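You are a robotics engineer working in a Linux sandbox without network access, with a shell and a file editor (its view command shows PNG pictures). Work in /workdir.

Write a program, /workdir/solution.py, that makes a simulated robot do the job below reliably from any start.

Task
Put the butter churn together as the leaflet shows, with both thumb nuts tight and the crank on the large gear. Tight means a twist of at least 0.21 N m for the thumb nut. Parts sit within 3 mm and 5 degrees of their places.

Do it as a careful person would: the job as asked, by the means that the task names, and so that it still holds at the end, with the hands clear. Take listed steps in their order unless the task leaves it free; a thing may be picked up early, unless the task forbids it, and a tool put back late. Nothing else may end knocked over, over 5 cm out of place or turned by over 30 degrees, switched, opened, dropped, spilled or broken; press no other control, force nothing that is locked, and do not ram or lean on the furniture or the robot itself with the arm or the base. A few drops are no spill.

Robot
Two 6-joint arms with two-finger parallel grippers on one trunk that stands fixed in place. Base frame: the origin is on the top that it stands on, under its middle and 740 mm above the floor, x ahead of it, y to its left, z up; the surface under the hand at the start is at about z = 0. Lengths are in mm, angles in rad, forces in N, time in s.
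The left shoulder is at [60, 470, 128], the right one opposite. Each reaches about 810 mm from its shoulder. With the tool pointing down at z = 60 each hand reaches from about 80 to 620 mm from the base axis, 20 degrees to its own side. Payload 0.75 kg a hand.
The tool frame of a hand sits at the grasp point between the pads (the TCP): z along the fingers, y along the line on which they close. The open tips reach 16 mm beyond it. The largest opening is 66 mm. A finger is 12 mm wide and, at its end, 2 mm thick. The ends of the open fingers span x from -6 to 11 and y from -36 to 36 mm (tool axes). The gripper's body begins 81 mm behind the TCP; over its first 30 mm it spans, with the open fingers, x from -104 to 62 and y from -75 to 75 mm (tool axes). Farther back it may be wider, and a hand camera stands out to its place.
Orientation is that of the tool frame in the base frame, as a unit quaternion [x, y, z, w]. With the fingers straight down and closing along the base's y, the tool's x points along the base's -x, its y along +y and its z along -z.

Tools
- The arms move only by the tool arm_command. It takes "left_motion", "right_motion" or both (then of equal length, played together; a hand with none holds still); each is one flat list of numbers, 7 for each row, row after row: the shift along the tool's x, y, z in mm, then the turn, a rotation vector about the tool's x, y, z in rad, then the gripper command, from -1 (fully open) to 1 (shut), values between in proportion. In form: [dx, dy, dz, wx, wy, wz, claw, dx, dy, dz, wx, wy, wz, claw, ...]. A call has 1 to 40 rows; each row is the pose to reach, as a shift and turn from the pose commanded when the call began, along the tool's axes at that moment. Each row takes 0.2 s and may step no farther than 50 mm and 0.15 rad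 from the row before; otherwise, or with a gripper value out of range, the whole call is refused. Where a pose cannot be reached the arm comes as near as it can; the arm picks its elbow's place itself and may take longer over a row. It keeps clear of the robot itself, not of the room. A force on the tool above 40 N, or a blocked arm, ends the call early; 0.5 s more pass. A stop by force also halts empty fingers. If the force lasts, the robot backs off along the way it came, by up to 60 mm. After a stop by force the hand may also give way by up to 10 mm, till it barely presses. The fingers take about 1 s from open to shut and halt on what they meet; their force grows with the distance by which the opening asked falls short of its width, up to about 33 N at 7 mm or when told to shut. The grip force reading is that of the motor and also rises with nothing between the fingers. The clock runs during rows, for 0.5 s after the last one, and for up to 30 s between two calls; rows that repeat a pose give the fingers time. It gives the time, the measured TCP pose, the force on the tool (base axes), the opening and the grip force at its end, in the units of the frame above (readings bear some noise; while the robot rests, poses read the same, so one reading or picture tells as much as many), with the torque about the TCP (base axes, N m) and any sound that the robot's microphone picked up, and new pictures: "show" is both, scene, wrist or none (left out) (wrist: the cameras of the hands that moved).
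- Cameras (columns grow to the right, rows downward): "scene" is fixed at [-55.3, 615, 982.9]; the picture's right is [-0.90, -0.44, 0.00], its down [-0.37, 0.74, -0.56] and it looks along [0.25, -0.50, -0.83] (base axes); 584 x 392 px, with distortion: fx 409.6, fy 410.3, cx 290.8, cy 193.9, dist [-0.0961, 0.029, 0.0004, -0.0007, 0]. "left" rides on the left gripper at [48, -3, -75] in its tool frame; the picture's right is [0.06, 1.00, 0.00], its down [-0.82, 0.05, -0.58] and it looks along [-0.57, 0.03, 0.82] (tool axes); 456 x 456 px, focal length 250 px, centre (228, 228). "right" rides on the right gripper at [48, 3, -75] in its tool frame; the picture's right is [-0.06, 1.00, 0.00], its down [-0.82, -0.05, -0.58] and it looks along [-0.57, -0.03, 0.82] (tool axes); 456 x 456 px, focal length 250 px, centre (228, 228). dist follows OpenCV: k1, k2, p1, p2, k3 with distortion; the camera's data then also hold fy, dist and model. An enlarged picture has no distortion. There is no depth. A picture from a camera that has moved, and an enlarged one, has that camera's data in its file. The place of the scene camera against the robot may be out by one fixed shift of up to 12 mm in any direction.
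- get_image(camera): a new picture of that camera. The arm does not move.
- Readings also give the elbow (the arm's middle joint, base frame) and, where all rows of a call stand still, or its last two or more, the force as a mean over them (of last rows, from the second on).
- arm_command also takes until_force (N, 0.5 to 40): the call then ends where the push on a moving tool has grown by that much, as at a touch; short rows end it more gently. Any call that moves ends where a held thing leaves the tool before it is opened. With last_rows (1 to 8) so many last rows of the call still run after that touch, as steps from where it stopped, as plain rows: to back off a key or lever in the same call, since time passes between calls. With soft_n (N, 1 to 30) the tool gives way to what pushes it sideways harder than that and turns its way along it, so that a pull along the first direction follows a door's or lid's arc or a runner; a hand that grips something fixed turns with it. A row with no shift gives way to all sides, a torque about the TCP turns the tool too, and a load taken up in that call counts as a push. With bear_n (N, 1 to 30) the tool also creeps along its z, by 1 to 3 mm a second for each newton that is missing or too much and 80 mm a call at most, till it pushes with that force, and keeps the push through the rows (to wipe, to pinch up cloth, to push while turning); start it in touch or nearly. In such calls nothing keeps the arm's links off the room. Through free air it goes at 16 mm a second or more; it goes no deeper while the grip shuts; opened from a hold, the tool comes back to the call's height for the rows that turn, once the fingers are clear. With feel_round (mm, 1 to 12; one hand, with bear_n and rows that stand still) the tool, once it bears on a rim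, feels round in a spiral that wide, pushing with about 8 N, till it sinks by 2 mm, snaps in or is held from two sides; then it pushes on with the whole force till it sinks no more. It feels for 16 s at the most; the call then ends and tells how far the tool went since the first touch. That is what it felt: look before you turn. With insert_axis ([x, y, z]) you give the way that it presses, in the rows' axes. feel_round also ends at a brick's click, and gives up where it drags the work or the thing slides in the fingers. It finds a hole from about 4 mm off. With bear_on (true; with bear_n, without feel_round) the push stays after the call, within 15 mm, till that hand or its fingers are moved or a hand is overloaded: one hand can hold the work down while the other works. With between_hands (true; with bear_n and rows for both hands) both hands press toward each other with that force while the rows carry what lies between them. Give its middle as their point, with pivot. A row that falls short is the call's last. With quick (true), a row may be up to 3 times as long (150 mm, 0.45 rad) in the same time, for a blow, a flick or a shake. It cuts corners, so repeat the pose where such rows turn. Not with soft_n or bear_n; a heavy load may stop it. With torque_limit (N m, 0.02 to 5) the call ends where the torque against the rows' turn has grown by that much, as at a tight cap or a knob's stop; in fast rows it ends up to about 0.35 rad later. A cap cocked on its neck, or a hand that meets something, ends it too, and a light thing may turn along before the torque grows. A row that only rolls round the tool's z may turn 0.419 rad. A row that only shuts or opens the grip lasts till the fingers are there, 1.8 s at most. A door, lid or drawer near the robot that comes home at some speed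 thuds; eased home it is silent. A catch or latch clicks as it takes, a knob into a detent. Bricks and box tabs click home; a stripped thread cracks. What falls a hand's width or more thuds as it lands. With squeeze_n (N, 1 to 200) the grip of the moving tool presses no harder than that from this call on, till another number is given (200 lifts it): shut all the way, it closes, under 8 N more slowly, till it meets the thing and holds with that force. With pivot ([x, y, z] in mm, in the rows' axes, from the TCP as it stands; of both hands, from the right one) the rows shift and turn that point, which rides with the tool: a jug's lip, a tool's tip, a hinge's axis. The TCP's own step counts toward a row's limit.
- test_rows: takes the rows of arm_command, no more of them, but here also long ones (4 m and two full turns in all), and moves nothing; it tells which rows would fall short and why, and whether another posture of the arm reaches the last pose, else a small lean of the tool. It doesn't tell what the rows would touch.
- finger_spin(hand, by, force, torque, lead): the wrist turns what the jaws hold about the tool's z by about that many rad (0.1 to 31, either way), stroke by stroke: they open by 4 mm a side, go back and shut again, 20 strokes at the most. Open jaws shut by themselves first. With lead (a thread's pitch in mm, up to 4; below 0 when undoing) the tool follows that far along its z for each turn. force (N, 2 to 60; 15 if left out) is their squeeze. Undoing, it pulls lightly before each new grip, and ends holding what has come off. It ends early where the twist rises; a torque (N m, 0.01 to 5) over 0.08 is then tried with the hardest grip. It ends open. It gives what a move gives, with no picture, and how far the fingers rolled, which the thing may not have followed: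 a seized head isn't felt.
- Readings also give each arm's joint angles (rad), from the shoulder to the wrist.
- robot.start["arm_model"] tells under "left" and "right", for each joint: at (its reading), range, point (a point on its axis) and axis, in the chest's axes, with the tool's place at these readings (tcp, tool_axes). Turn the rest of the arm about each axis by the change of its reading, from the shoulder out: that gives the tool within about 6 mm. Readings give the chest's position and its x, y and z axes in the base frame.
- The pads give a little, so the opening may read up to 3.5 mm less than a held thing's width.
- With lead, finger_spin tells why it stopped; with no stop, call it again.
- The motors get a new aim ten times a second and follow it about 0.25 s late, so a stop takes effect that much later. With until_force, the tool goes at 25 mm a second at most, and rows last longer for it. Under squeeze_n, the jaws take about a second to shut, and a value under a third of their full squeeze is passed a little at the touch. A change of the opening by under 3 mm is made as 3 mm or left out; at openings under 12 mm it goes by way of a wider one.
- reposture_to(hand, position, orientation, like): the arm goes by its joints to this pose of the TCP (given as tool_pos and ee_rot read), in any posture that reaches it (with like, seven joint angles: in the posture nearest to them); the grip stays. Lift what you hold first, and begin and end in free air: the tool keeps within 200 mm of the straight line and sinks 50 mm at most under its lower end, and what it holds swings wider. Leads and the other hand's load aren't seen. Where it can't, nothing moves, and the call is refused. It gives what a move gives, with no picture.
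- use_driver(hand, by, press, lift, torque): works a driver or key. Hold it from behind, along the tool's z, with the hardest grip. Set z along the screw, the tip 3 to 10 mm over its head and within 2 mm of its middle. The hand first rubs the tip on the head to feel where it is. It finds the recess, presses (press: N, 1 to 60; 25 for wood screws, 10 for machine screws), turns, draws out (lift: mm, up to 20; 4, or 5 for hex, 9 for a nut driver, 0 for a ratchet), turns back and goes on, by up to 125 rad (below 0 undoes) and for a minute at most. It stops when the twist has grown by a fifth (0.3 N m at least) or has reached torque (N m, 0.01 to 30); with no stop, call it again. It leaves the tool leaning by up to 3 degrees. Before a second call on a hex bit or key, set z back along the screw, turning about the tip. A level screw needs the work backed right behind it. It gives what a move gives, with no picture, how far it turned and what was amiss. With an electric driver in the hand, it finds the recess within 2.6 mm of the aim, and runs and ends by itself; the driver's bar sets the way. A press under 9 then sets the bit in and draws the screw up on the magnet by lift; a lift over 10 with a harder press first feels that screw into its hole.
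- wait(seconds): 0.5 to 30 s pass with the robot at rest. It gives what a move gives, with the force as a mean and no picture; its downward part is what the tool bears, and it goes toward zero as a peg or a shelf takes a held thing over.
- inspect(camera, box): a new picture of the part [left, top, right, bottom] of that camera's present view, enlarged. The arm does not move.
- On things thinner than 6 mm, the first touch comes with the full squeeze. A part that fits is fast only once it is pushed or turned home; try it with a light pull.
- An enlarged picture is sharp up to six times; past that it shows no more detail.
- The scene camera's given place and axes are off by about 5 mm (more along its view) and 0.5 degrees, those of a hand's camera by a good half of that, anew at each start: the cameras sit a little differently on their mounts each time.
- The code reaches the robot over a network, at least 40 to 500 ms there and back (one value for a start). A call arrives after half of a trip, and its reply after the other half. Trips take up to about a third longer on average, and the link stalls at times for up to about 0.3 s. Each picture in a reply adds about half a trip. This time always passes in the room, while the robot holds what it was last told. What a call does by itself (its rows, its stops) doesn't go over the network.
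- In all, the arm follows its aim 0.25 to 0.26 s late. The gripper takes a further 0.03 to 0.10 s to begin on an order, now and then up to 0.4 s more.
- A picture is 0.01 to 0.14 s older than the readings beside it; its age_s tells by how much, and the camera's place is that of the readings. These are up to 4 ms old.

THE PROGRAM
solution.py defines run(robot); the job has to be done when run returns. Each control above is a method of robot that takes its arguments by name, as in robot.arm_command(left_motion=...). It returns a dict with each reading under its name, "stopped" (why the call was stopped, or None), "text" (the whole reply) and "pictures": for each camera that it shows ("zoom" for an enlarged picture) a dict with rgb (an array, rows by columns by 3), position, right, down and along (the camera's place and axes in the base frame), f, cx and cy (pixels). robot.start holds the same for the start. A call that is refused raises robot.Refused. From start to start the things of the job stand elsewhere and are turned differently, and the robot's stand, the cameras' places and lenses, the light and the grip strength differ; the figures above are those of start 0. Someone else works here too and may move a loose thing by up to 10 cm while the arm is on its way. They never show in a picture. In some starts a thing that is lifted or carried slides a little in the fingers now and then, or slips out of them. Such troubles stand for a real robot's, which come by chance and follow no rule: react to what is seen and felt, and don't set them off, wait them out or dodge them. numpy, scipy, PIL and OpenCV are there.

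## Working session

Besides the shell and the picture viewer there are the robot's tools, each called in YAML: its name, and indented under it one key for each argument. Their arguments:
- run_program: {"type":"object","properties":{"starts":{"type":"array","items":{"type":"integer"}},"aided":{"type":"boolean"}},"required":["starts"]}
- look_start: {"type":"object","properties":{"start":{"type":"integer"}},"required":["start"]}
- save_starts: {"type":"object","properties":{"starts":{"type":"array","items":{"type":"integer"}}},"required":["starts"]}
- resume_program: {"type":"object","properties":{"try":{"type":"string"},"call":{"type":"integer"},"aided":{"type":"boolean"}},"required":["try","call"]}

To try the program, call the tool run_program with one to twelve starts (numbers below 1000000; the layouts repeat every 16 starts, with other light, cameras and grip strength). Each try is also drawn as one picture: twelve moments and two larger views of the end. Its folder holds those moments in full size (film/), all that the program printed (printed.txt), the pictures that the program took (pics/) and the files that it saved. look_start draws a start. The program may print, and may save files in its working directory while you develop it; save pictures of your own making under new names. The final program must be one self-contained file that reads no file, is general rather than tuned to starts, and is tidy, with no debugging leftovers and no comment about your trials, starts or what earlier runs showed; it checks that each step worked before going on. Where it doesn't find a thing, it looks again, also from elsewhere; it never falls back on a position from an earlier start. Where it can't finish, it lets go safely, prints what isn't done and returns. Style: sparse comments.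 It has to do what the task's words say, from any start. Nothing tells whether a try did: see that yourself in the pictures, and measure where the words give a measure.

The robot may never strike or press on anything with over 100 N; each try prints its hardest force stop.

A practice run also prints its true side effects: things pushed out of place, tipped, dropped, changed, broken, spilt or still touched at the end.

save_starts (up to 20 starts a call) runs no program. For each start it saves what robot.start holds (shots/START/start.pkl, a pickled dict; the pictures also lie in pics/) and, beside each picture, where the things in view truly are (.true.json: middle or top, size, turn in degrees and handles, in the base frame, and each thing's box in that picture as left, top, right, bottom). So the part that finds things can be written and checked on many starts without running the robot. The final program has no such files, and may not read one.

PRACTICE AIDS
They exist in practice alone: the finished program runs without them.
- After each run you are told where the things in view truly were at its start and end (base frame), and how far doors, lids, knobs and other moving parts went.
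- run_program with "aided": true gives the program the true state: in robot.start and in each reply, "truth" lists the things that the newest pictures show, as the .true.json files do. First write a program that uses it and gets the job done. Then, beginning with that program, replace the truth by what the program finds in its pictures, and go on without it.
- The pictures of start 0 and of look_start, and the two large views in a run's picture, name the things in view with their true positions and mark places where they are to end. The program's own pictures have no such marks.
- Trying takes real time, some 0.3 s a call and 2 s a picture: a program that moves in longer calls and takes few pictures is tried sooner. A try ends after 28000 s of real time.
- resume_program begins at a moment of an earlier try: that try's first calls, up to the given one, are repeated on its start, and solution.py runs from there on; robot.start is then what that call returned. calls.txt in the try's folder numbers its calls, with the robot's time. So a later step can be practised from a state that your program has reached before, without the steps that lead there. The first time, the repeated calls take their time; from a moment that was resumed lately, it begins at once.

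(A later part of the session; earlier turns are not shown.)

```bash
cd /workdir; cat src/c_vision.py src/d_arm.py src/e_room.py
```

```text
# ---------------------------------------------------------------- pictures

class View:
    """One picture from a hand's camera."""

    def __init__(self, picture):
        self.rgb = np.asarray(picture["rgb"])
        self.f, self.centre = picture["f"], np.array([picture["cx"], picture["cy"]]) - 0.5
        self.size = np.array(self.rgb.shape[1::-1])
        self.smooth = cv2.GaussianBlur(self.rgb.astype(np.float32), (0, 0), 0.8)
        self.slopes = {}

    def pixels(self, points):
        return self.centre + self.f * points[..., :2] / points[..., 2:3].clip(1)

    def rays(self, uv):
        return np.c_[(uv - self.centre) / self.f, np.ones(len(uv))]

    def at(self, image, uv):
        index = np.rint(uv.clip(0, self.size - 1)).astype(int)
        return image[index[..., 1], index[..., 0]]

    def inside(self, uv, border=3):
        return ((uv > border) & (uv < self.size - 1 - border)).all(-1)

    def project(self, T, edges):
        """Pixels, edge normals and pixels per mm along the edge."""
        points = apply(T, edges[:, :3])
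        uv = self.pixels(points)
        along = (self.pixels(points + 0.1 * edges[:, 3:] @ T[:3, :3].T) - uv) * 10
        length = norm(along, axis=1) + 1e-9
        return uv, np.c_[-along[:, 1], along[:, 0]] / length[:, None], length * (points[:, 2] > 20)

    def project_all(self, R, p, edges):
        """Pixels and edge normals for many poses at once."""
        points = edges[:, :3] @ R.transpose(0, 2, 1) + p[:, None]
        uv = self.pixels(points)
        along = self.pixels(points + edges[:, 3:] @ R.transpose(0, 2, 1)) - uv
        return uv, along[..., ::-1] * (-1, 1) / (norm(along, axis=2, keepdims=True) + 1e-9)

    def support(self, uv, normals, blur, contrast):
        """From 0 to 1: how well the picture shows an edge across each normal."""
        if blur not in self.slopes:
            soft = cv2.GaussianBlur(self.rgb.astype(np.float32), (0, 0), blur)
            gx, gy = (cv2.Sobel(soft, -1, *d) * blur / 8 for d in ((1, 0), (0, 1)))
            self.slopes[blur] = np.dstack([(gx * gx).sum(2), 2 * (gx * gy).sum(2), (gy * gy).sum(2)])
        xx, xy, yy = np.moveaxis(self.at(self.slopes[blur], uv), -1, 0)
        c, s = normals[..., 0], normals[..., 1]
        across = (xx * c * c + xy * c * s + yy * s * s).clip(0)
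        sharp = (np.sqrt(across) - 1.5 * np.sqrt((xx + yy - across).clip(0))).clip(0)
        return sharp / (sharp + contrast) * self.inside(uv, 1)

    def nearest_edges(self, uv, normals, reach, contrast):
        """The offset along each normal to the likeliest edge, and its weight."""
        k = np.arange(-reach - 1, reach + 1.1, 0.5)
        profile = 0
        for aside in (-1, 0, 1):
            grid = (uv + aside * normals[:, ::-1] * (1, -1))[:, None] + k[:, None] * normals[:, None]
            grid = grid.astype(np.float32)
            profile = profile + cv2.remap(self.smooth, grid[..., 0], grid[..., 1], cv2.INTER_CUBIC,
                                          borderMode=cv2.BORDER_REPLICATE) / 3
        slope = norm(profile[:, 2:] - profile[:, :-2], axis=2)
        before, here, after, k = slope[:, :-2], slope[:, 1:-1], slope[:, 2:], k[2:-2]
        merit = ((here > before) & (here >= after) & (here > 0.55 * contrast)) * np.sqrt(here)
        merit = merit * np.exp(-0.5 * (k / (0.6 * reach)) ** 2)
        at = np.arange(len(uv)), merit.argmax(1)
        a, b, c = before[at], here[at], after[at]
        offset = k[at[1]] + 0.25 * (a - c) / np.minimum(a - 2 * b + c, -1e-6)
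        return offset.clip(-reach, reach), (merit[at] > 0) * np.minimum(b / (1.6 * contrast), 1)

    def white(self):
        """The colour of the table."""
        pixels = self.smooth[::4, ::4].reshape(-1, 3)
        bright = pixels.max(1)
        pale = (np.ptp(pixels, axis=1) < 0.2 * bright) & (bright > np.percentile(bright, 45))
        return np.median(pixels[pale], axis=0) if pale.sum() > 50 else np.full(3, 150.0)

    def colours(self, white):
        hue, saturation, value = cv2.split(cv2.cvtColor(self.smooth / np.float32(white), cv2.COLOR_RGB2HSV))
        hue = wrap(hue, 360)
        return {
            "red": (abs(hue) < 12) & (saturation > 0.4) & (value > 0.25),
            "brown": (hue > 4) & (hue < 33) & (saturation > 0.17) & (saturation < 0.7) & (value > 0.2) & (value < 1.05),
            "wood": (hue > 22) & (hue < 44) & (saturation > 0.3) & (saturation < 0.8) & (value > 0.4),
            "yellow": (hue > 32) & (hue < 68) & (saturation > np.where(hue > 44, 0.3, 0.6)) & (value > 0.25),
            "tray": ((abs(hue) > 150) & (saturation > 0.2)) | ((saturation < 0.16) & (value > 0.35) & (value < 0.85)),
            "dark": (saturation < 0.3) & (value < 0.6),
            "any": value > 0.3,
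        }


class Match:
    """A shape fitted to the edges in one picture. Poses are in the camera's frame."""

    def __init__(self, view, shape, T, cov, screens):
        self.view, self.shape, self.screens = view, shape, screens
        self.T = self.guess = T
        self.cov = cov + np.diag(spread(0.05, 0.05, 0.02, 0.02) ** 2)
        self.information = np.zeros((6, 6))
        self.quality = self.crown = 0.0
        self.choose_edges()

    def unhidden(self, points):
        free = ~blocked(points, inv(self.T)[:3, 3], self.shape.solids, -0.15)
        for T, solids, margin in self.screens:
            if free.any():
                free[free] = ~blocked(apply(inv(T) @ self.T, points[free]), inv(T)[:3, 3], solids, margin)
        return free

    def choose_edges(self):
        edges = self.shape.contours(inv(self.T)[:3, 3])
        uv, _, length = self.view.project(self.T, edges)
        length = length * self.view.inside(uv)
        spacing = max(2.5, length.sum() / 700)
        edges = edges[np.arange(len(edges)) * 0.618034 % 1 < length / spacing]
        self.edges = edges[self.unhidden(edges[:, :3])]

    def shown(self):
        """The share of the shape's near side that the picture shows."""
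        eye = inv(self.T)[:3, 3]
        points = self.shape.contours(eye)[::5, :3]
        points = points[~blocked(points, eye, self.shape.solids, -0.15)]
        return (self.view.inside(self.view.pixels(apply(self.T, points))) & self.unhidden(points)).mean()

    def rates(self, normals):
        """How far each edge moves along its normal, in pixels, with a twist of the shape."""
        p = apply(self.T, self.edges[:, :3])
        g = np.c_[normals, -(normals * p[:, :2]).sum(1) / p[:, 2]] * self.view.f / p[:, 2:] @ self.T[:3, :3]
        return np.c_[g, np.cross(self.edges[:, :3], g)]

    def doubt(self):
        J = self.rates(self.view.project(self.T, self.edges)[1])
        return np.sqrt(np.percentile(((J @ self.cov) * J).sum(1), 85))

    def search(self, tries=1200):
        """Try random poses within the doubt, from coarse to fine."""
        doubt, root = self.doubt(), np.linalg.cholesky(self.cov)
        edges = self.edges[::max(1, len(self.edges) // 110)]
        best, scale = np.zeros(6), 1.3
        while scale * doubt > 0.7:
            blur = 2 ** np.clip(round(np.log2(scale * doubt / 5)), 0, 3)
            draws = best + scale * RNG.standard_normal((tries, 6)) * (np.arange(tries) > 0)[:, None]
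            twists = draws @ root.T
            R = self.guess[:3, :3] @ Rotation.from_rotvec(twists[:, 3:]).as_matrix()
            uv, normals = self.view.project_all(R, apply(self.guess, twists[:, :3]), edges)
            score = self.view.support(uv, normals, 1.1 * blur, self.shape.contrast).mean(1)
            k = (score - 0.002 * (draws ** 2).sum(1)).argmax()
            best, scale, tries = draws[k], scale * 0.42, max(tries // 2, 150)
            self.T = self.guess @ step(twists[k])

    def refine(self):
        grain = max(1.0, 0.3 * self.view.f / norm(self.T[:3, 3]))
        for i, reach in enumerate(np.array([4, 3, 2.5, 2, 2]) * grain):
            if i in (0, 2):
                self.choose_edges()
            if len(self.edges) < 12:
                return
            uv, normals, _ = self.view.project(self.T, self.edges)
            offset, strength = self.view.nearest_edges(uv, normals, reach, self.shape.contrast)
            J, moved = self.rates(normals), np.zeros(6)
            for _ in range(3):
                weight = strength / (1 + ((offset - J @ moved) / (0.35 * reach)) ** 2) ** 2 / (0.8 * grain) ** 2
                H = J.T @ (weight[:, None] * J)
                so_far = step_of(inv(self.guess) @ self.T)
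                pull = J.T @ (weight * offset)
                moved = np.linalg.solve(np.eye(6) + self.cov @ H, self.cov @ pull - so_far)
            self.T = self.T @ step(moved)
        hit = (strength > 0) & (abs(offset - J @ moved) < 0.9 * grain)
        self.quality = hit.mean()
        upper = (self.edges[:, 2] > self.shape.height / 2) == (inv(self.T)[2, 3] > 0)
        self.crown = self.view.support(uv, normals, 1.1, self.shape.contrast) @ upper / (upper.sum() + 1)
        self.seen = self.T @ step(np.linalg.solve(H + np.diag(spread(2, 2, 4, 4) ** -2), pull - H @ moved))
        self.weigh(H / (weight.sum() + 1e-9))

    def weigh(self, H):
        """Edges err together: they count as a dozen readings, and tell the distance poorly."""
        points = apply(self.T, self.edges[:, :3])
        middle = points.mean(0)
        size = norm(middle) / self.view.f
        error = self.shape.error + 0.2 * size
        H = H * 12 * self.quality ** 2 * (size / error) ** 2
        sight = np.r_[middle @ self.T[:3, :3], 0, 0, 0] * 0.6 * error / norm(points.std(0))
        self.information = np.linalg.solve(np.eye(6) + H @ np.outer(sight, sight), H)

    def merit(self):
        moved = step_of(inv(self.guess) @ self.T)
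        return self.quality - 0.003 * moved @ np.linalg.solve(self.cov, moved)

    def run(self, tries=1200):
        """The best of a fit from the guess and of up to three from a search."""
        fits = [self]
        for k in range(4 if len(self.edges) >= 12 else 0):
            fits.append(copy(self))
            if k:
                fits[-1].search(tries)
            fits[-1].refine()
            if k and not 0.4 < max(fit.quality for fit in fits) < 0.85:
                break
        return max(fits, key=Match.merit)


# ---------------------------------------------------------------- moving an arm

def camera_mount(side):
    s = 1 if side == "left" else -1
    right, along = np.array([0.06 * s, 0.9982, 0]), np.array([-0.5738, 0.0346 * s, 0.8183])
    axes = Rotation.from_matrix(np.c_[right, np.cross(along, right), along]).as_matrix()
    return pose((47.5, -3 * s, -75.7), axes)


class Arm:
    """Moves are given in joint readings; the commands allow for each joint's sag and play."""

    PLAY, LOADED_PLAY = np.array([(2.7, 3.2, 4.5, 2.2, 3.2, 2.2), (0, 8.3, 0, 0, 0, 0)]) / 1000
    DROOP = np.array([0, 18, 8, 35, 18, 0]) / 1000
    WIDEST = 66.0

    def __init__(self, robot, belief, side):
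        self.robot, self.side = robot, side
        self.linkage = Linkage(robot.start, side)
        self.tool = Tool(belief, self.linkage)
        self.camera = Frame(belief, self.tool, camera_mount(side), spread(3, 3, 0.4, 0.4))
        self.read(robot.start)
        self.command, self.sag, self.friction = self.tool.q, np.zeros(6), np.ones(6)
        self.opening, self.held, self.adrift = self.WIDEST, None, True

    def read(self, reply):
        T = pose(reply[self.side + "_tool_pos"], Rotation.from_quat(reply[self.side + "_ee_rot"]).as_matrix())
        self.tool.follow(self.linkage.blend(T, reply[self.side + "_joint angles"]))
        self.width = reply[self.side + "_grip_width"]
        self.reply = reply

    def strain(self, q):
        """Small in an easy posture, infinite near a joint's end or a singular posture."""
        bend = q[2] - self.linkage.crook
        spare = min((q - self.linkage.limits[:, 0]).min(), (self.linkage.limits[:, 1] - q).min(),
                    bend - 0.15, q[4] - 0.3, 1.6 - abs(q[3]), 1.9 - abs(q[0]))
        return np.inf if spare < 0.07 else 0.25 / spare + 0.1 * q[5] ** 2

    def play(self, rows, goal, **options):
        """Play rows that end at the commanded joints goal; tells whether they ran to their end."""
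        motion = np.c_[rows, np.full(len(rows), 1 - 2 * self.opening / self.WIDEST)].ravel().tolist()
        self.read(self.robot.arm_command(**{self.side + "_motion": motion}, **options))
        ran = not self.reply["stopped"] and "out of reach" not in self.reply["text"]
        self.command = goal if ran else self.tool.q + self.sag
        self.adrift |= not ran
        return ran

    def send(self, commands, **options):
        for first in range(0, len(commands), 40):
            batch, back = commands[first:first + 40], inv(self.linkage.forward(self.command))
            if not self.play([step_of(back @ self.linkage.forward(q)) for q in batch], batch[-1], **options):
                raise Trouble("the %s arm was stopped: %s" % (self.side, self.reply["stopped"] or "out of reach"))

    def roll(self, angle, rate, **options):
        """Turn the last joint alone to angle, by rate a row; tells whether it got there."""
        marks = np.linspace(self.command[5], angle, 2 + int(abs(angle - self.command[5]) / rate))[1:]
        for batch in np.array_split(marks, 1 + len(marks) // 40):
            rows = [(0, 0, 0, 0, 0, mark - self.command[5]) for mark in batch]
            if not self.play(rows, np.r_[self.command[:5], batch[-1]], **options):
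                return False
        return True

    def twist(self):
        """The torque that resists a roll, in N m."""
        return -self.tool.world()[:3, 2] @ self.reply[self.side + "_torque"]

    def follow(self, path, pace=28.0, learn=True):
        """Go along a path of joint readings, easing in and out. pace is in mm a row."""
        path = np.array([self.tool.q, *path])
        if path[:, 2].min() < min(self.linkage.crook + 0.12, path[0, 2]):
            raise Trouble("the %s arm does not reach so far" % self.side)
        poses = [self.linkage.forward(q) for q in path]
        lengths = [max(norm(t[:3]), 300 * norm(t[3:]), 1e-6)
                   for t in (step_of(inv(a) @ b) for a, b in zip(poses, poses[1:]))]
        along = np.r_[0, np.cumsum(lengths)]
        count = int(along[-1] / pace) + (1 if along[-1] < 4 else 3)
        speed = np.minimum(np.minimum(np.arange(count) + 1, count - np.arange(count)), 3)
        marks = along[-1] * np.cumsum(speed) / speed.sum()
        path = np.array([np.interp(marks, along, joint) for joint in path.T]).T
        stands, levers, commands = self.tool.q, self.linkage.levers(self.tool.q), []
        play = self.friction * (self.PLAY + self.LOADED_PLAY * abs(self.linkage.levers(path[-1])))
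        side = before = ((self.command - stands - self.sag) / play).clip(-0.5, 0.5)
        for q in path:
            moving = abs(q - stands) > 0.0007
            side = np.where(moving, np.sign(q - stands), side)
            stands = np.where(moving, q, stands)
            sag = self.sag - self.DROOP * (self.linkage.levers(q) - levers)
            commands.append(q + sag + side * play)
        self.send(self.gentle(commands + commands[-1:]))
        self.sag, miss = sag, path[-1] - self.tool.q
        if learn and along[-1] > 40:
            self.sag += 0.7 * miss
            self.friction += 0.3 * (1 - self.friction)
        elif learn:
            self.sag += 0.3 * miss
            self.friction = (self.friction * (1 + 0.25 * miss * side * (side * before < 0) / play)).clip(0.4, 1.5)

    def gentle(self, commands):
        """Put in rows wherever one step would be too long."""
        rows = []
        for a, b in zip([self.command] + commands, commands):
            t = step_of(inv(self.linkage.forward(a)) @ self.linkage.forward(b))
            rows += list(np.linspace(a, b, 2 + int(max(norm(t[:3]) / 42, norm(t[3:]) / 0.125)))[1:])
        return rows

    def line_to(self, T):
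        here = self.tool.world()
        shift, swing = T[:3, 3] - here[:3, 3], turn_of(T[:3, :3] @ here[:3, :3].T)
        shares = np.linspace(0, 1, 2 + int(norm(shift) / 10 + norm(swing) / 0.1))[1:]
        return [self.tool.inverse(pose(here[:3, 3] + s * shift, turn(s * swing) @ here[:3, :3])) for s in shares]

    def straight(self, T, pace=12.0, learn=True):
        self.follow(self.line_to(T), pace, learn)

    def rise(self, height, pace=12.0):
        """Go straight up by height, or as far as the arm reaches."""
        path = list(takewhile(lambda q: self.strain(q) < np.inf, self.line_to(raised(self.tool.world(), height))))
        if path:
            self.follow(path, pace)

    def travel(self, stops, pace):
        for q in stops:
            count = int(abs(q - self.tool.q).max() / 0.05)
            if count or q is stops[-1]:
                self.follow(np.linspace(self.tool.q, q, count + 2)[1:], pace)

    def settle(self, T, within=1.0, tries=5):
        for _ in range(tries):
            error = step_of(inv(self.tool.world()) @ T)
            if norm(error[:3]) < within and norm(error[3:]) < within / 80:
                break
            self.straight(T)

    def zero(self):
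        """Have the commanded pose set outright, since rows only tell how it changes."""
        T = self.linkage.forward(self.command)
        self.read(self.robot.reposture_to(hand=self.side, position=T[:3, 3].tolist(),
                                          orientation=Rotation.from_matrix(T[:3, :3]).as_quat().tolist(),
                                          like=list(self.reply[self.side + "_joint angles"])))
        self.adrift = False

    def relax(self):
        """Command the pose where the arm stands, so that it pushes on nothing."""
        self.send(self.gentle([self.tool.q + self.sag]))

    def grip(self, opening, **options):
        self.opening = opening
        self.send([self.command] * 3, **options)


# ---------------------------------------------------------------- keeping clear

def padded(solids):
    """The planes of convex solids as one array."""
    faces = [planes(s) for s in solids]
    return np.array([np.resize(f, (max(map(len, faces)), 4)) for f in faces])


class Room:
    """The gap between one arm, with what it carries, and everything else."""

    LINK_RADIUS, BODY_MARGIN, FAR = 48.0, 7.0, 40.0
    SPANS = np.array([500, 500, 350, 200, 200, 130])

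    def __init__(self, arm, things, opening, load=None, grasp=None, stroke=0.0):
        self.arm, self.load = arm, load
        others = [t.points() for t in things if t.known and t is not load]
        self.points = np.vstack(others + [np.zeros((0, 3))])
        x, y, _ = arm.linkage.shoulder
        columns = [(x, side * y, z, r) for side in (1, -1) for z, r in ((25, 105), (70, 70), (120, 70), (170, 70))]
        columns += [(0, 0, z, 60) for z in range(20, 500, 40)]
        self.fixed = np.vstack([arc(*c)[::12, :3] for c in columns])
        self.floor = max([t.shape.height + 15 for t in things if not t.known], default=0)
        # The leaflet leans back just beyond the work.
        self.back = max(self.points[:, 0].max(initial=0), 450)
        solids = hand_solids(opening, stroke) + ([apply(grasp, s) for s in load.shape.bulk] if load else [])
        self.corners, self.faces = np.vstack(solids), padded(solids)
        self.faces[2:6, :, 3] -= self.BODY_MARGIN
        self.skirt = np.hstack([np.full(len(s), self.BODY_MARGIN * (2 <= k < 6)) for k, s in enumerate(solids)])

    def gap(self, q):
        T = self.arm.tool.forward(q)
        corners = apply(T, self.corners)
        gaps = [self.FAR, (corners[:, 2] - self.skirt).min() - self.floor,
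                (self.back + 0.45 * corners[:, 2] - corners[:, 0]).min()]
        points = np.vstack([self.points, self.fixed])
        points = points[((points > corners.min(0) - self.FAR) & (points < corners.max(0) + self.FAR)).all(1)]
        if len(points):
            gaps.append((self.faces[..., :3] @ apply(inv(T), points).T + self.faces[..., 3:]).max(1).min())
        joints = self.arm.linkage.chain(self.arm.tool.bent(q))[1]
        tall = self.points[self.points[:, 2] > 60]
        for a, b in ((joints[1], joints[2]), (joints[2], joints[3])):
            if len(tall):
                share = ((tall - a) @ (b - a) / norm(b - a) ** 2).clip(0, 1)
                gaps.append(norm(tall - a - share[:, None] * (b - a), axis=1).min() - self.LINK_RADIUS)
        return min(gaps)

    def cost(self, T, least=1.0):
        """How awkward a pose is; infinite where it cannot be had."""
        q = self.arm.tool.inverse(T)
        strain = self.arm.strain(q)
        if strain == np.inf:
            return strain
        gap = self.gap(q)
        return np.inf if gap < least else strain + 3 / (gap - least + 1)

    def passable(self, start, goal, margin):
        """A test for the postures on a way: they are to keep the margin, which tapers off toward both ends."""
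        ends = [(self.arm.tool.forward(q), min(0.8 * self.gap(q), self.gap(q)) - 0.5) for q in (start, goal)]

        def test(q):
            T = self.arm.tool.forward(q)
            room = [gap + 0.3 * np.hypot(*(T - end)[:2, 3]) + 4 * norm(T[:3, :3] - end[:3, :3]) for end, gap in ends]
            return self.gap(q) >= min(margin, *room)
        return test

    def between(self, *stops):
        """Postures about 10 mm apart along a way."""
        for a, b in zip(stops, stops[1:]):
            yield from np.linspace(a, b, 2 + int(norm((b - a) * self.SPANS) / 10))[1:]

    def lifted(self, q, height):
        """The posture above q, drawn in toward the shoulder as far as that height asks."""
        T = self.arm.tool.forward(q)
        T[2, 3] = max(T[2, 3], height)
        inward = np.r_[(self.arm.linkage.shoulder - T[:3, 3])[:2], 0]
        for share in np.arange(0, 0.6, 0.02):
            above = self.arm.tool.inverse(pose(share * inward) @ T)
            if self.arm.strain(above) < np.inf:
                return above
        return q

    def detours(self, start, goal):
        """Lists of stops, the lowest first; a load goes round things rather than over them."""
        begin, end = (self.arm.tool.forward(q) for q in (start, goal))
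        low = min(begin[2, 3], end[2, 3])
        asides = polygon(120, 24) + polygon(180, 24) if self.load and end[2, 3] - low < 80 else []
        asides.sort(key=lambda aside: norm((end - begin)[:2, 3] + aside) + norm(aside))
        middles = [self.arm.tool.inverse(pose((*aside, 0)) @ end) for aside in asides[:32]]
        for rise in (0, 25, 50, 80, 110, 150, 190, 230, 280, 340):
            yield [self.lifted(start, low + rise), self.lifted(goal, low + rise)]
            for middle in middles if 0 < rise <= 50 else []:
                if self.arm.strain(middle) < np.inf:
                    yield [self.lifted(q, low + rise) for q in (start, middle, goal)]

    def explore(self, start, goal, passable):
        """Stops found by growing two trees of random steps till they meet, or None."""
        trees = [[[start]], [[goal]]]
        ceiling = 60 + max(280, *(self.arm.linkage.forward(q)[2, 3] for q in (start, goal)))

        def free(q):
            T, easy = self.arm.linkage.forward(q), self.arm.strain(q) < np.inf or abs(q - start).max() < 0.15
            return easy and T[2, 2] < -0.4 and T[2, 3] < ceiling and passable(q)
        for k in range(2500):
            aim, ways = start + RNG.uniform(-0.1, 1.1, 6) * (goal - start) + RNG.normal(0, 0.4, 6), {}
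            for side, length in ((k % 2, 10), (1 - k % 2, None)):
                tips = np.array([way[-1] for way in trees[side]])
                ways[side] = trees[side][norm((tips - aim) * self.SPANS, axis=1).argmin()]
                steps = list(takewhile(free, islice(self.between(ways[side][-1], aim), length)))
                if not steps:
                    break
                aim, ways[side] = steps[-1], ways[side] + steps[-1:]
                trees[side].append(ways[side])
            if len(ways) == 2 and np.allclose(ways[0][-1], ways[1][-1]):
                return self.shorten(ways[0] + ways[1][-2::-1], free)
        return None

    def shorten(self, stops, free):
        """The stops after the first, without those that can be passed by."""
        for k in range(len(stops) - 1, 0, -1):
            if k == 1 or all(map(free, self.between(stops[0], stops[k]))):
                return [stops[k]] + self.shorten(stops[k:], free)
        return []

    def route(self, goal):
        start = self.arm.tool.q
        tests = [self.passable(start, goal, margin) for margin in (22, 12, 8)]
        for test, stops in product(tests[:2], self.detours(start, goal)):
            if all(map(test, self.between(start, *stops, goal))):
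                return [*stops, goal]
        for test in tests:
            stops = self.explore(start, goal, test)
            if stops:
                return stops
        raise Trouble("the %s arm has no clear way" % self.arm.side)
```

```bash
cd /workdir; cat src/f_bench.py src/g_search.py
```

```text
# ---------------------------------------------------------------- looking

class Bench:
    """The robot, the things on the table and what the hand cameras tell of them."""

    KINDS = ["stand", "lid", "dasher", "jar", "nut", "nut", "small gear", "large gear", "crank", "tray", "tray"]

    def __init__(self, robot):
        self.robot, self.belief = robot, Belief()
        self.arms = [Arm(robot, self.belief, side) for side in ("left", "right")]
        self.things = [Thing(self.belief, kind) for kind in self.KINDS]
        for arm in self.arms:
            self.sight_fingers(arm, View(robot.start["pictures"][arm.side]))

    def thing(self, kind):
        return next(t for t in self.things if t.kind == kind)

    def room(self, arm):
        return Room(arm, self.things, arm.width, arm.held, arm.held and arm.held.local)

    def park(self, arm):
        x, y, _ = arm.linkage.shoulder
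        rest = arm.tool.inverse(pose((x + 200, y, 330), pointing(0)))
        if abs(rest - arm.tool.q).max() > 0.1:
            arm.travel(self.room(arm).route(rest), 28)
        if arm.adrift:
            arm.zero()

    def travel(self, arm, T):
        for other in self.arms:
            if other is not arm:
                self.park(other)
        arm.travel(self.room(arm).route(arm.tool.inverse(T)), 18 if arm.held else 28)

    def picture(self, arm):
        return View(self.robot.get_image(camera=arm.side)["pictures"][arm.side])

    def close_up(self, arm, points):
        """An enlarged picture round some points of the base frame, or None if they are out of view."""
        seen = apply(inv(arm.camera.world()), points)
        uv = 228 + 250 * seen[:, :2] / seen[:, 2:].clip(1)
        uv = uv[(abs(uv - 228) < 228).all(1)]
        if not len(uv):
            return None
        half = np.clip(np.ptp(uv, axis=0).max() * 0.6 + 8, 38, 227)
        middle = np.clip((uv.min(0) + uv.max(0)) / 2, half, 456 - half)
        box = [int(v) for v in (*(middle - half), *(middle + half))]
        return View(self.robot.inspect(camera=arm.side, box=box)["pictures"]["zoom"])

    def screens(self, arm, thing, T):
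        """What may hide a thing that stands at T in the camera's frame."""
        eye = inv(arm.camera.world())
        screens = [(inv(arm.camera.local), [planes(s) for s in hand_solids(arm.width)[:4]], 1.0)]
        for other in self.things:
            if other.known and other is not thing and other.shape.solids:
                place = T @ other.local if other.parent is thing else eye @ other.world()
                screens.append((place, other.shape.solids, 0.2 if other.fitted and thing.fitted else 1.0))
        return screens

    def match(self, arm, view, thing, tries):
        T, J = self.belief.relative(arm.camera, thing)
        return Match(view, thing.shape, T, J @ self.belief.cov @ J.T, self.screens(arm, thing, T)).run(tries)

    def observe(self, arm, view, thing, tries=1200):
        """Refine a thing's pose. True if it is seen, False if it is missed, None if it is not in view."""
        if view is None:
            return None
        match = self.match(arm, view, thing, tries)
        if len(match.edges) < 30:
            return None
        if match.quality < thing.shape.par:
            return False
        self.belief.update(arm.camera, thing, match.seen, match.information)
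        return True

    def look(self, arm):
        view = self.picture(arm)
        return {t: self.observe(arm, view, t) for t in self.things if t.known and t.kind != "tray"}

    def study(self, arm, thing, points=None):
        return self.observe(arm, self.close_up(arm, thing.points() if points is None else points), thing)

    def sight_fingers(self, arm, view):
        T, J = self.belief.relative(arm.camera, arm.tool)
        match = Match(view, finger_shape(arm.width), T, J @ self.belief.cov @ J.T, []).run()
        if match.quality > 0.75:
            self.belief.update(arm.camera, arm.tool, match.seen, match.information)

    def vantage(self, arm, point, distance, slant=None, bearing=None):
        """A tool pose that shows point in the clear upper part of the picture, or None."""
        ray = apply(arm.camera.local, np.array([0, -0.4, 0.92]) * distance)
        room, options = self.room(arm), []
        for lean in np.arange(-30, 51, 10) * DEG:
            for yaw in np.arange(24) * PI / 12:
                R = pointing(yaw, lean)
                T = pose(point - R @ ray, R)
                q = arm.tool.inverse(T)
                cost = arm.strain(q) + 0.3 * norm(q - arm.tool.q) + 4 * (lean - (slant or 0)) ** 2
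                options.append((cost + (0 if bearing is None else 2 * wrap(yaw - bearing) ** 2), T))
        for cost, T in sorted(options, key=lambda o: o[0]):
            if cost < np.inf and room.cost(T, 15) < np.inf:
                return T
        return None


# ---------------------------------------------------------------- finding things

class Sweep:
    """Guesses (x, y, yaw) at where a picture shows a shape that rests on the table in one of its lies."""

    def __init__(self, view, eye, shape, lie, masks, clear):
        self.view, self.eye, self.shape, self.lie, self.masks, self.clear = view, eye, shape, lie, masks, clear
        above, tipped = apply(inv(lie), (0, 0, 1e4)), tilt_of(lie) > 0
        edges = shape.contours(above)
        level = abs(edges[:, 3:] @ lie[2, :3]) < 0.5 + 0.3 * tipped
        edges = edges[level & ~blocked(edges[:, :3], above, shape.solids, -0.15)]
        edges = edges[np.linspace(0, len(edges) - 1, 70).astype(int)]
        self.edges = np.c_[apply(lie, edges[:, :3]), edges[:, 3:] @ lie[:3, :3].T]
        self.spots = {colour: apply(lie, spots * (1, 1, 1 - 0.35 * tipped)) for colour, spots in shape.spots.items()}
        self.period = 2 * PI if tipped else shape.period

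    def seeds(self, count):
        """Guesses that put a spot of the shape on a pixel of its colour; small patches get their share."""
        colour, spots = next(iter(self.spots.items()))
        mask = cv2.morphologyEx(np.uint8(self.masks[colour] & self.clear), cv2.MORPH_OPEN, np.ones((2, 2)))
        _, labels, stats, _ = cv2.connectedComponentsWithStats(mask)
        pixels, area = np.argwhere(mask)[:, ::-1], stats[labels[mask > 0], cv2.CC_STAT_AREA]
        if not len(pixels):
            return np.zeros((0, 3))
        weight = 1 / area.clip((self.shape.girth * self.view.f / self.eye[2, 3]) ** 2)
        count = min(count, 60 * len(pixels))
        rays = self.view.rays(RNG.choice(pixels, count, p=weight / weight.sum())) @ self.eye[:3, :3].T
        x, y, z = RNG.choice(spots, count).T
        points = self.eye[:2, 3] + rays[:, :2] * ((z + 2 - self.eye[2, 3]) / rays[:, 2].clip(None, -0.01))[:, None]
        yaw = RNG.uniform(0, self.period, count)
        return np.c_[points - np.c_[x * np.cos(yaw) - y * np.sin(yaw), x * np.sin(yaw) + y * np.cos(yaw)], yaw]

    def scores(self, guesses, blur):
        view, back = self.view, inv(self.eye)
        R = back[:3, :3] @ Rotation.from_rotvec(guesses * (0, 0, 1)).as_matrix()
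        p = apply(back, guesses * (1, 1, 0) + (0, 0, 2))
        uv, normals = view.project_all(R, p, self.edges)
        score = (view.support(uv, normals, blur, self.shape.contrast) * view.at(self.clear, uv)).mean(1)
        for colour, spots in self.spots.items():
            uv = view.pixels(spots @ R.transpose(0, 2, 1) + p[:, None])
            shown = view.inside(uv) & view.at(self.clear, uv)
            score *= 0.1 + ((view.at(self.masks[colour], uv) & shown).sum(1) / (shown.sum(1) + 1)) ** 1.5
        return score

    def distinct(self, guesses, blur, count):
        scores, kept = self.scores(guesses, blur), []
        guesses = guesses[np.argsort(-scores)[:(scores > 0.06).sum()]]
        while len(guesses) and len(kept) < count:
            kept.append(guesses[0])
            apart = norm(guesses[:, :2] - guesses[0, :2], axis=1) / self.shape.radius
            if self.shape.radius > 35 and self.period or self.period > PI:
                apart += abs(wrap(guesses[:, 2] - guesses[0, 2], self.period))
            guesses = guesses[apart > (0.5 if self.shape.radius > 35 else 1.2)]
        return np.reshape(kept, (-1, 3))

    def run(self, allowed):
        """The likeliest poses in the camera's frame."""
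        guesses = self.seeds(40000 if "any" in self.shape.spots else 12000)
        guesses = guesses[allowed(guesses[:, :2])]
        grain = self.eye[2, 3] / self.view.f
        coarse, fine = (1.1 * 2 ** round(np.log2(max(max(self.shape.radius, 25) / grain / k, 1))) for k in (22, 44))
        for blur, count in ((coarse, 10), (fine, 6)):
            if len(guesses):
                scale = blur * grain * np.array([1, 1, 1.5 / self.shape.radius])
                guesses = self.distinct(guesses, blur, count)[:, None] + scale * RNG.standard_normal((200, 3))
                guesses = guesses.reshape(-1, 3)
        guesses = self.distinct(guesses, fine, 3) if len(guesses) else []
        return [inv(self.eye) @ flat(x, y, 2, yaw) @ self.lie for x, y, yaw in guesses]


class Search(Bench):
    REGION = np.array([(0, -620), (560, 780)])
    STATIONS = [(330, 170), (330, 470), (170, 330), (450, 330), (330, -130), (330, -370), (170, -260), (450, -260),
                (200, 30), (450, 30), (200, 600), (420, 620), (200, -480), (420, -500)]

    def unscreened(self, arm, view, thing, bearer):
        """A mask of the pixels that show neither the fingers nor a known thing other than these two."""
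        mask = np.ones(view.rgb.shape[:2], np.uint8)
        solids = [apply(inv(arm.camera.local), s) for s in hand_solids(arm.width)[:4]]
        for other in self.things:
            if other.known and other is not bearer and thing not in (other, other.parent) and other.shape.solids:
                solids += [apply(inv(arm.camera.world()) @ other.world(), s) for s in other.shape.bulk]
        for solid in solids:
            if solid[:, 2].max() > 20:
                cv2.fillConvexPoly(mask, cv2.convexHull(view.pixels(solid).clip(-9999, 9999).astype(np.int32)), 0)
        return cv2.erode(mask, np.ones((3, 3), np.uint8)) > 0

    def vacant(self, thing, bearer, places):
        """At which places a thing could rest on its bearer, or else on the table among the things that are known."""
        if bearer:
            return norm(places - bearer.world()[:2, 3], axis=1) < bearer.shape.radius
        free = ((places > self.REGION[0]) & (places < self.REGION[1])).all(1)
        for other in self.things:
            kinds = {other.kind, thing.kind}
            if other.known and other is not thing and ("tray" not in kinds or kinds <= {"tray", "stand"}):
                if other.world()[2, 3] < 12:
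                    gap = (0.4 if thing.strayed else 0.8) * (other.shape.girth + thing.shape.girth)
                    free &= norm(places - other.world()[:2, 3], axis=1) > gap
        return free

    def sweep(self, arm, view, white, thing, count=3):
        """Likely poses of a thing; one that has strayed may have tipped over, and may lie on the stand or the lid."""
        eye, masks, levels, found = arm.camera.world(), view.colours(white), [(None, 0)], []
        if thing.strayed:
            tops = {self.thing("stand"): BASE_Z, self.thing("lid"): LID_TOP}
            levels += [(other, other.world()[2, 3] + top - 2) for other, top in tops.items() if other.known]
        for bearer, level in levels:
            def allowed(places):
                return self.vacant(thing, bearer, places) & (norm(places - eye[:2, 3], axis=1) < 120 + eye[2, 3])
            clear = self.unscreened(arm, view, thing, bearer)
            for lie in thing.shape.lies[:None if thing.strayed else 1]:
                poses = Sweep(view, eye, thing.shape, raised(lie, level), masks, clear).run(allowed)
                found += poses[:1 if bearer else count]
        return found

    def trial(self, arm, view, thing, T, slack, tries=500, askew=False):
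        """A match that starts from pose T in the camera's frame, pinned to its line of sight."""
        world = arm.camera.world() @ T
        level = pose(thing.shape.edges[:, :3].mean(0), world[:3, :3].T)
        J = adjoint(inv(world @ level)) @ arm.camera.jacobian()
        cov = J @ self.belief.cov @ J.T + np.diag((spread(40, 8, 6, 30) if askew else spread(40, 2.5, 0.5, 30)) ** 2)
        sight = inv(T @ level)[:3, 3]
        pinned = np.diag(np.r_[np.zeros(5), (thing.shape.radius / slack / 1.5) ** 2])
        pinned[:3, :3] = (np.eye(3) - np.outer(sight, sight) / (sight @ sight)) / slack ** 2
        cov = adjoint(level) @ np.linalg.inv(np.linalg.inv(cov) + pinned) @ adjoint(level).T
        return Match(view, thing.shape, T, cov, self.screens(arm, thing, T)).run(tries)

    def best_twin(self, arm, view, thing, T):
        """The best match among the turns at which a thing looks much the same."""
        trials = [self.trial(arm, view, thing, T @ twin, 0.6, 200) for twin in thing.twins()]
        return max(trials, key=lambda match: match.quality + match.crown)

    def examine(self, arm, zoom, thing, guesses):
        """The best match in an enlarged picture; a thing that has strayed may lie askew."""
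        matches = sorted((self.trial(arm, zoom, thing, T, 1.5, 1500) for T in guesses), key=lambda m: -m.quality)
        found = []
        for match in matches[:4 if thing.strayed else 1]:
            for _ in range(2 if thing.strayed and match.quality > 0.3 else 0):
                twin = self.best_twin(arm, zoom, thing, match.T)
                askew = self.trial(arm, zoom, thing, twin.T, 1.5, 4000, True)
                match = askew if twin.quality < min(askew.quality - 0.03, 0.85) else twin
            found.append(self.best_twin(arm, zoom, thing, match.T) if match.quality > 0.5 else match)
        for match in found:
            T = arm.camera.world() @ match.T
            match.quality -= 0.03 * (tilt_of(T) > 1) + 0.02 * max(-5 - apply(T, thing.shape.points)[:, 2].min(), 0)
        return max(found, key=lambda m: m.quality)

    def spot(self, arm, view, thing):
        """Look for a thing anywhere in a picture, and make sure of it in an enlarged one."""
        shape, white, tried = thing.shape, view.white(), []
        small, roughs = shape.radius < 40, []
        least = 0.3 if thing is self.thing("lid").parent else 0.62
        for T in self.sweep(arm, view, white, thing):
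            turned = 0 if thing.strayed else yaw_of(thing.local) - yaw_of(arm.camera.world() @ T)
            as_before = T @ flat(0, 0, 0, turned - wrap(turned, shape.period or 1))
            roughs.append(self.trial(arm, view, thing, as_before, 2.5))
        for rough in sorted(roughs, key=lambda m: -m.quality):
            points = apply(arm.camera.world() @ rough.T, shape.points)
            middle = points.mean(0)
            likely = rough.shown() >= least and rough.quality >= (0.3 if small else 0.65)
            if not likely or any(norm(middle - p) < 20 for p in tried):
                continue
            tried.append(middle)
            zoom = self.close_up(arm, middle + (points - middle) * (1.3 if thing.strayed else 1))
            guesses = [rough.T] + (self.sweep(arm, zoom, white, thing, 2) if small else [])
            match = self.examine(arm, zoom, thing, guesses)
            if match.quality > {"tray": 0.8, "large gear": 0.6}.get(thing.kind, 0.7) and match.shown() > least:
                self.put_on_table(thing, arm.camera.world() @ match.T)
                self.belief.update(arm.camera, thing, match.seen, match.information)
                return True
        return False

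    def put_on_table(self, thing, T):
        if thing.strayed:
            thing.put(None, T, np.zeros(6))
            thing.loosen(spread(100, 8, 10, 20), pose(R=T[:3, :3].T))
        elif thing.kind in ("stand", "tray"):
            thing.put(None, flat(*T[:2, 3], 0, yaw_of(T)), spread(100, 0.1, 0.03, 20))
        else:
            thing.put(None, flat(*T[:2, 3], 2.5, yaw_of(T)), spread(100, 2, 0.8, 20))
        thing.known = True

    def scan(self, arm):
        """Refine what is known and look for the rest."""
        view, missed = self.picture(arm), set()
        for thing in self.things:
            if thing.known and thing.kind != "tray" and (not thing.fitted or thing.parent.known):
                self.observe(arm, view, thing)
        for thing in self.things:
            if not thing.known and thing.kind not in missed and not self.spot(arm, view, thing):
                missed.add(thing.kind)

    def visit(self, place, distance, bearing=None):
        """Scan a place on the table with the nearer arm."""
        arm = self.arms[int(place[1] < 20)]
        T = self.vantage(arm, np.array([*place, 0.0]), distance, -15 * DEG, bearing)
        if T is not None:
            self.travel(arm, T)
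            if arm.opening < Arm.WIDEST and not arm.held:
                arm.grip(Arm.WIDEST)
            self.scan(arm)

    def survey(self, wanted):
        for bearing in (None, PI / 2, -PI / 2):
            for place in self.STATIONS:
                if all(thing.known for thing in wanted):
                    return
                self.visit(place, 450, bearing)

    def locate(self, thing):
        """Find a thing that has moved: near where it was, then anywhere."""
        for distance, bearing in ((330, None), (330, PI / 2), (330, -PI / 2), (450, PI)):
            if not thing.known:
                self.visit(thing.local[:2, 3], distance, bearing)
        self.survey([thing])
        if not thing.known:
            raise Halt("the %s is not to be seen" % thing.kind)

    def find_missing(self):
        for thing in self.things:
            if not thing.known:
                self.locate(thing)

    def lose(self, thing, why):
        thing.forget()
        raise Trouble("the %s %s" % (thing.kind, why))

    def orient(self, arm, view, thing):
        """Settle which way round a thing lies, of the turns at which it looks much the same; gives the change."""
        if len(thing.twins()) == 1:
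            return np.eye(4)
        T = self.belief.relative(arm.camera, thing)[0]
        change = inv(T) @ self.best_twin(arm, view, thing, T).T
        if tilt_of(change) > PI / 2:
            return thing.spin(thing.shape.flips[0])
        return thing.spin(flat(0, 0, 0, yaw_of(change) - wrap(yaw_of(change), thing.shape.pitch)))

    def confirm(self, arm, thing):
        view = self.close_up(arm, thing.points())
        if not self.observe(arm, view, thing):
            self.lose(thing, "is not where it was")
        return self.orient(arm, view, thing)
```

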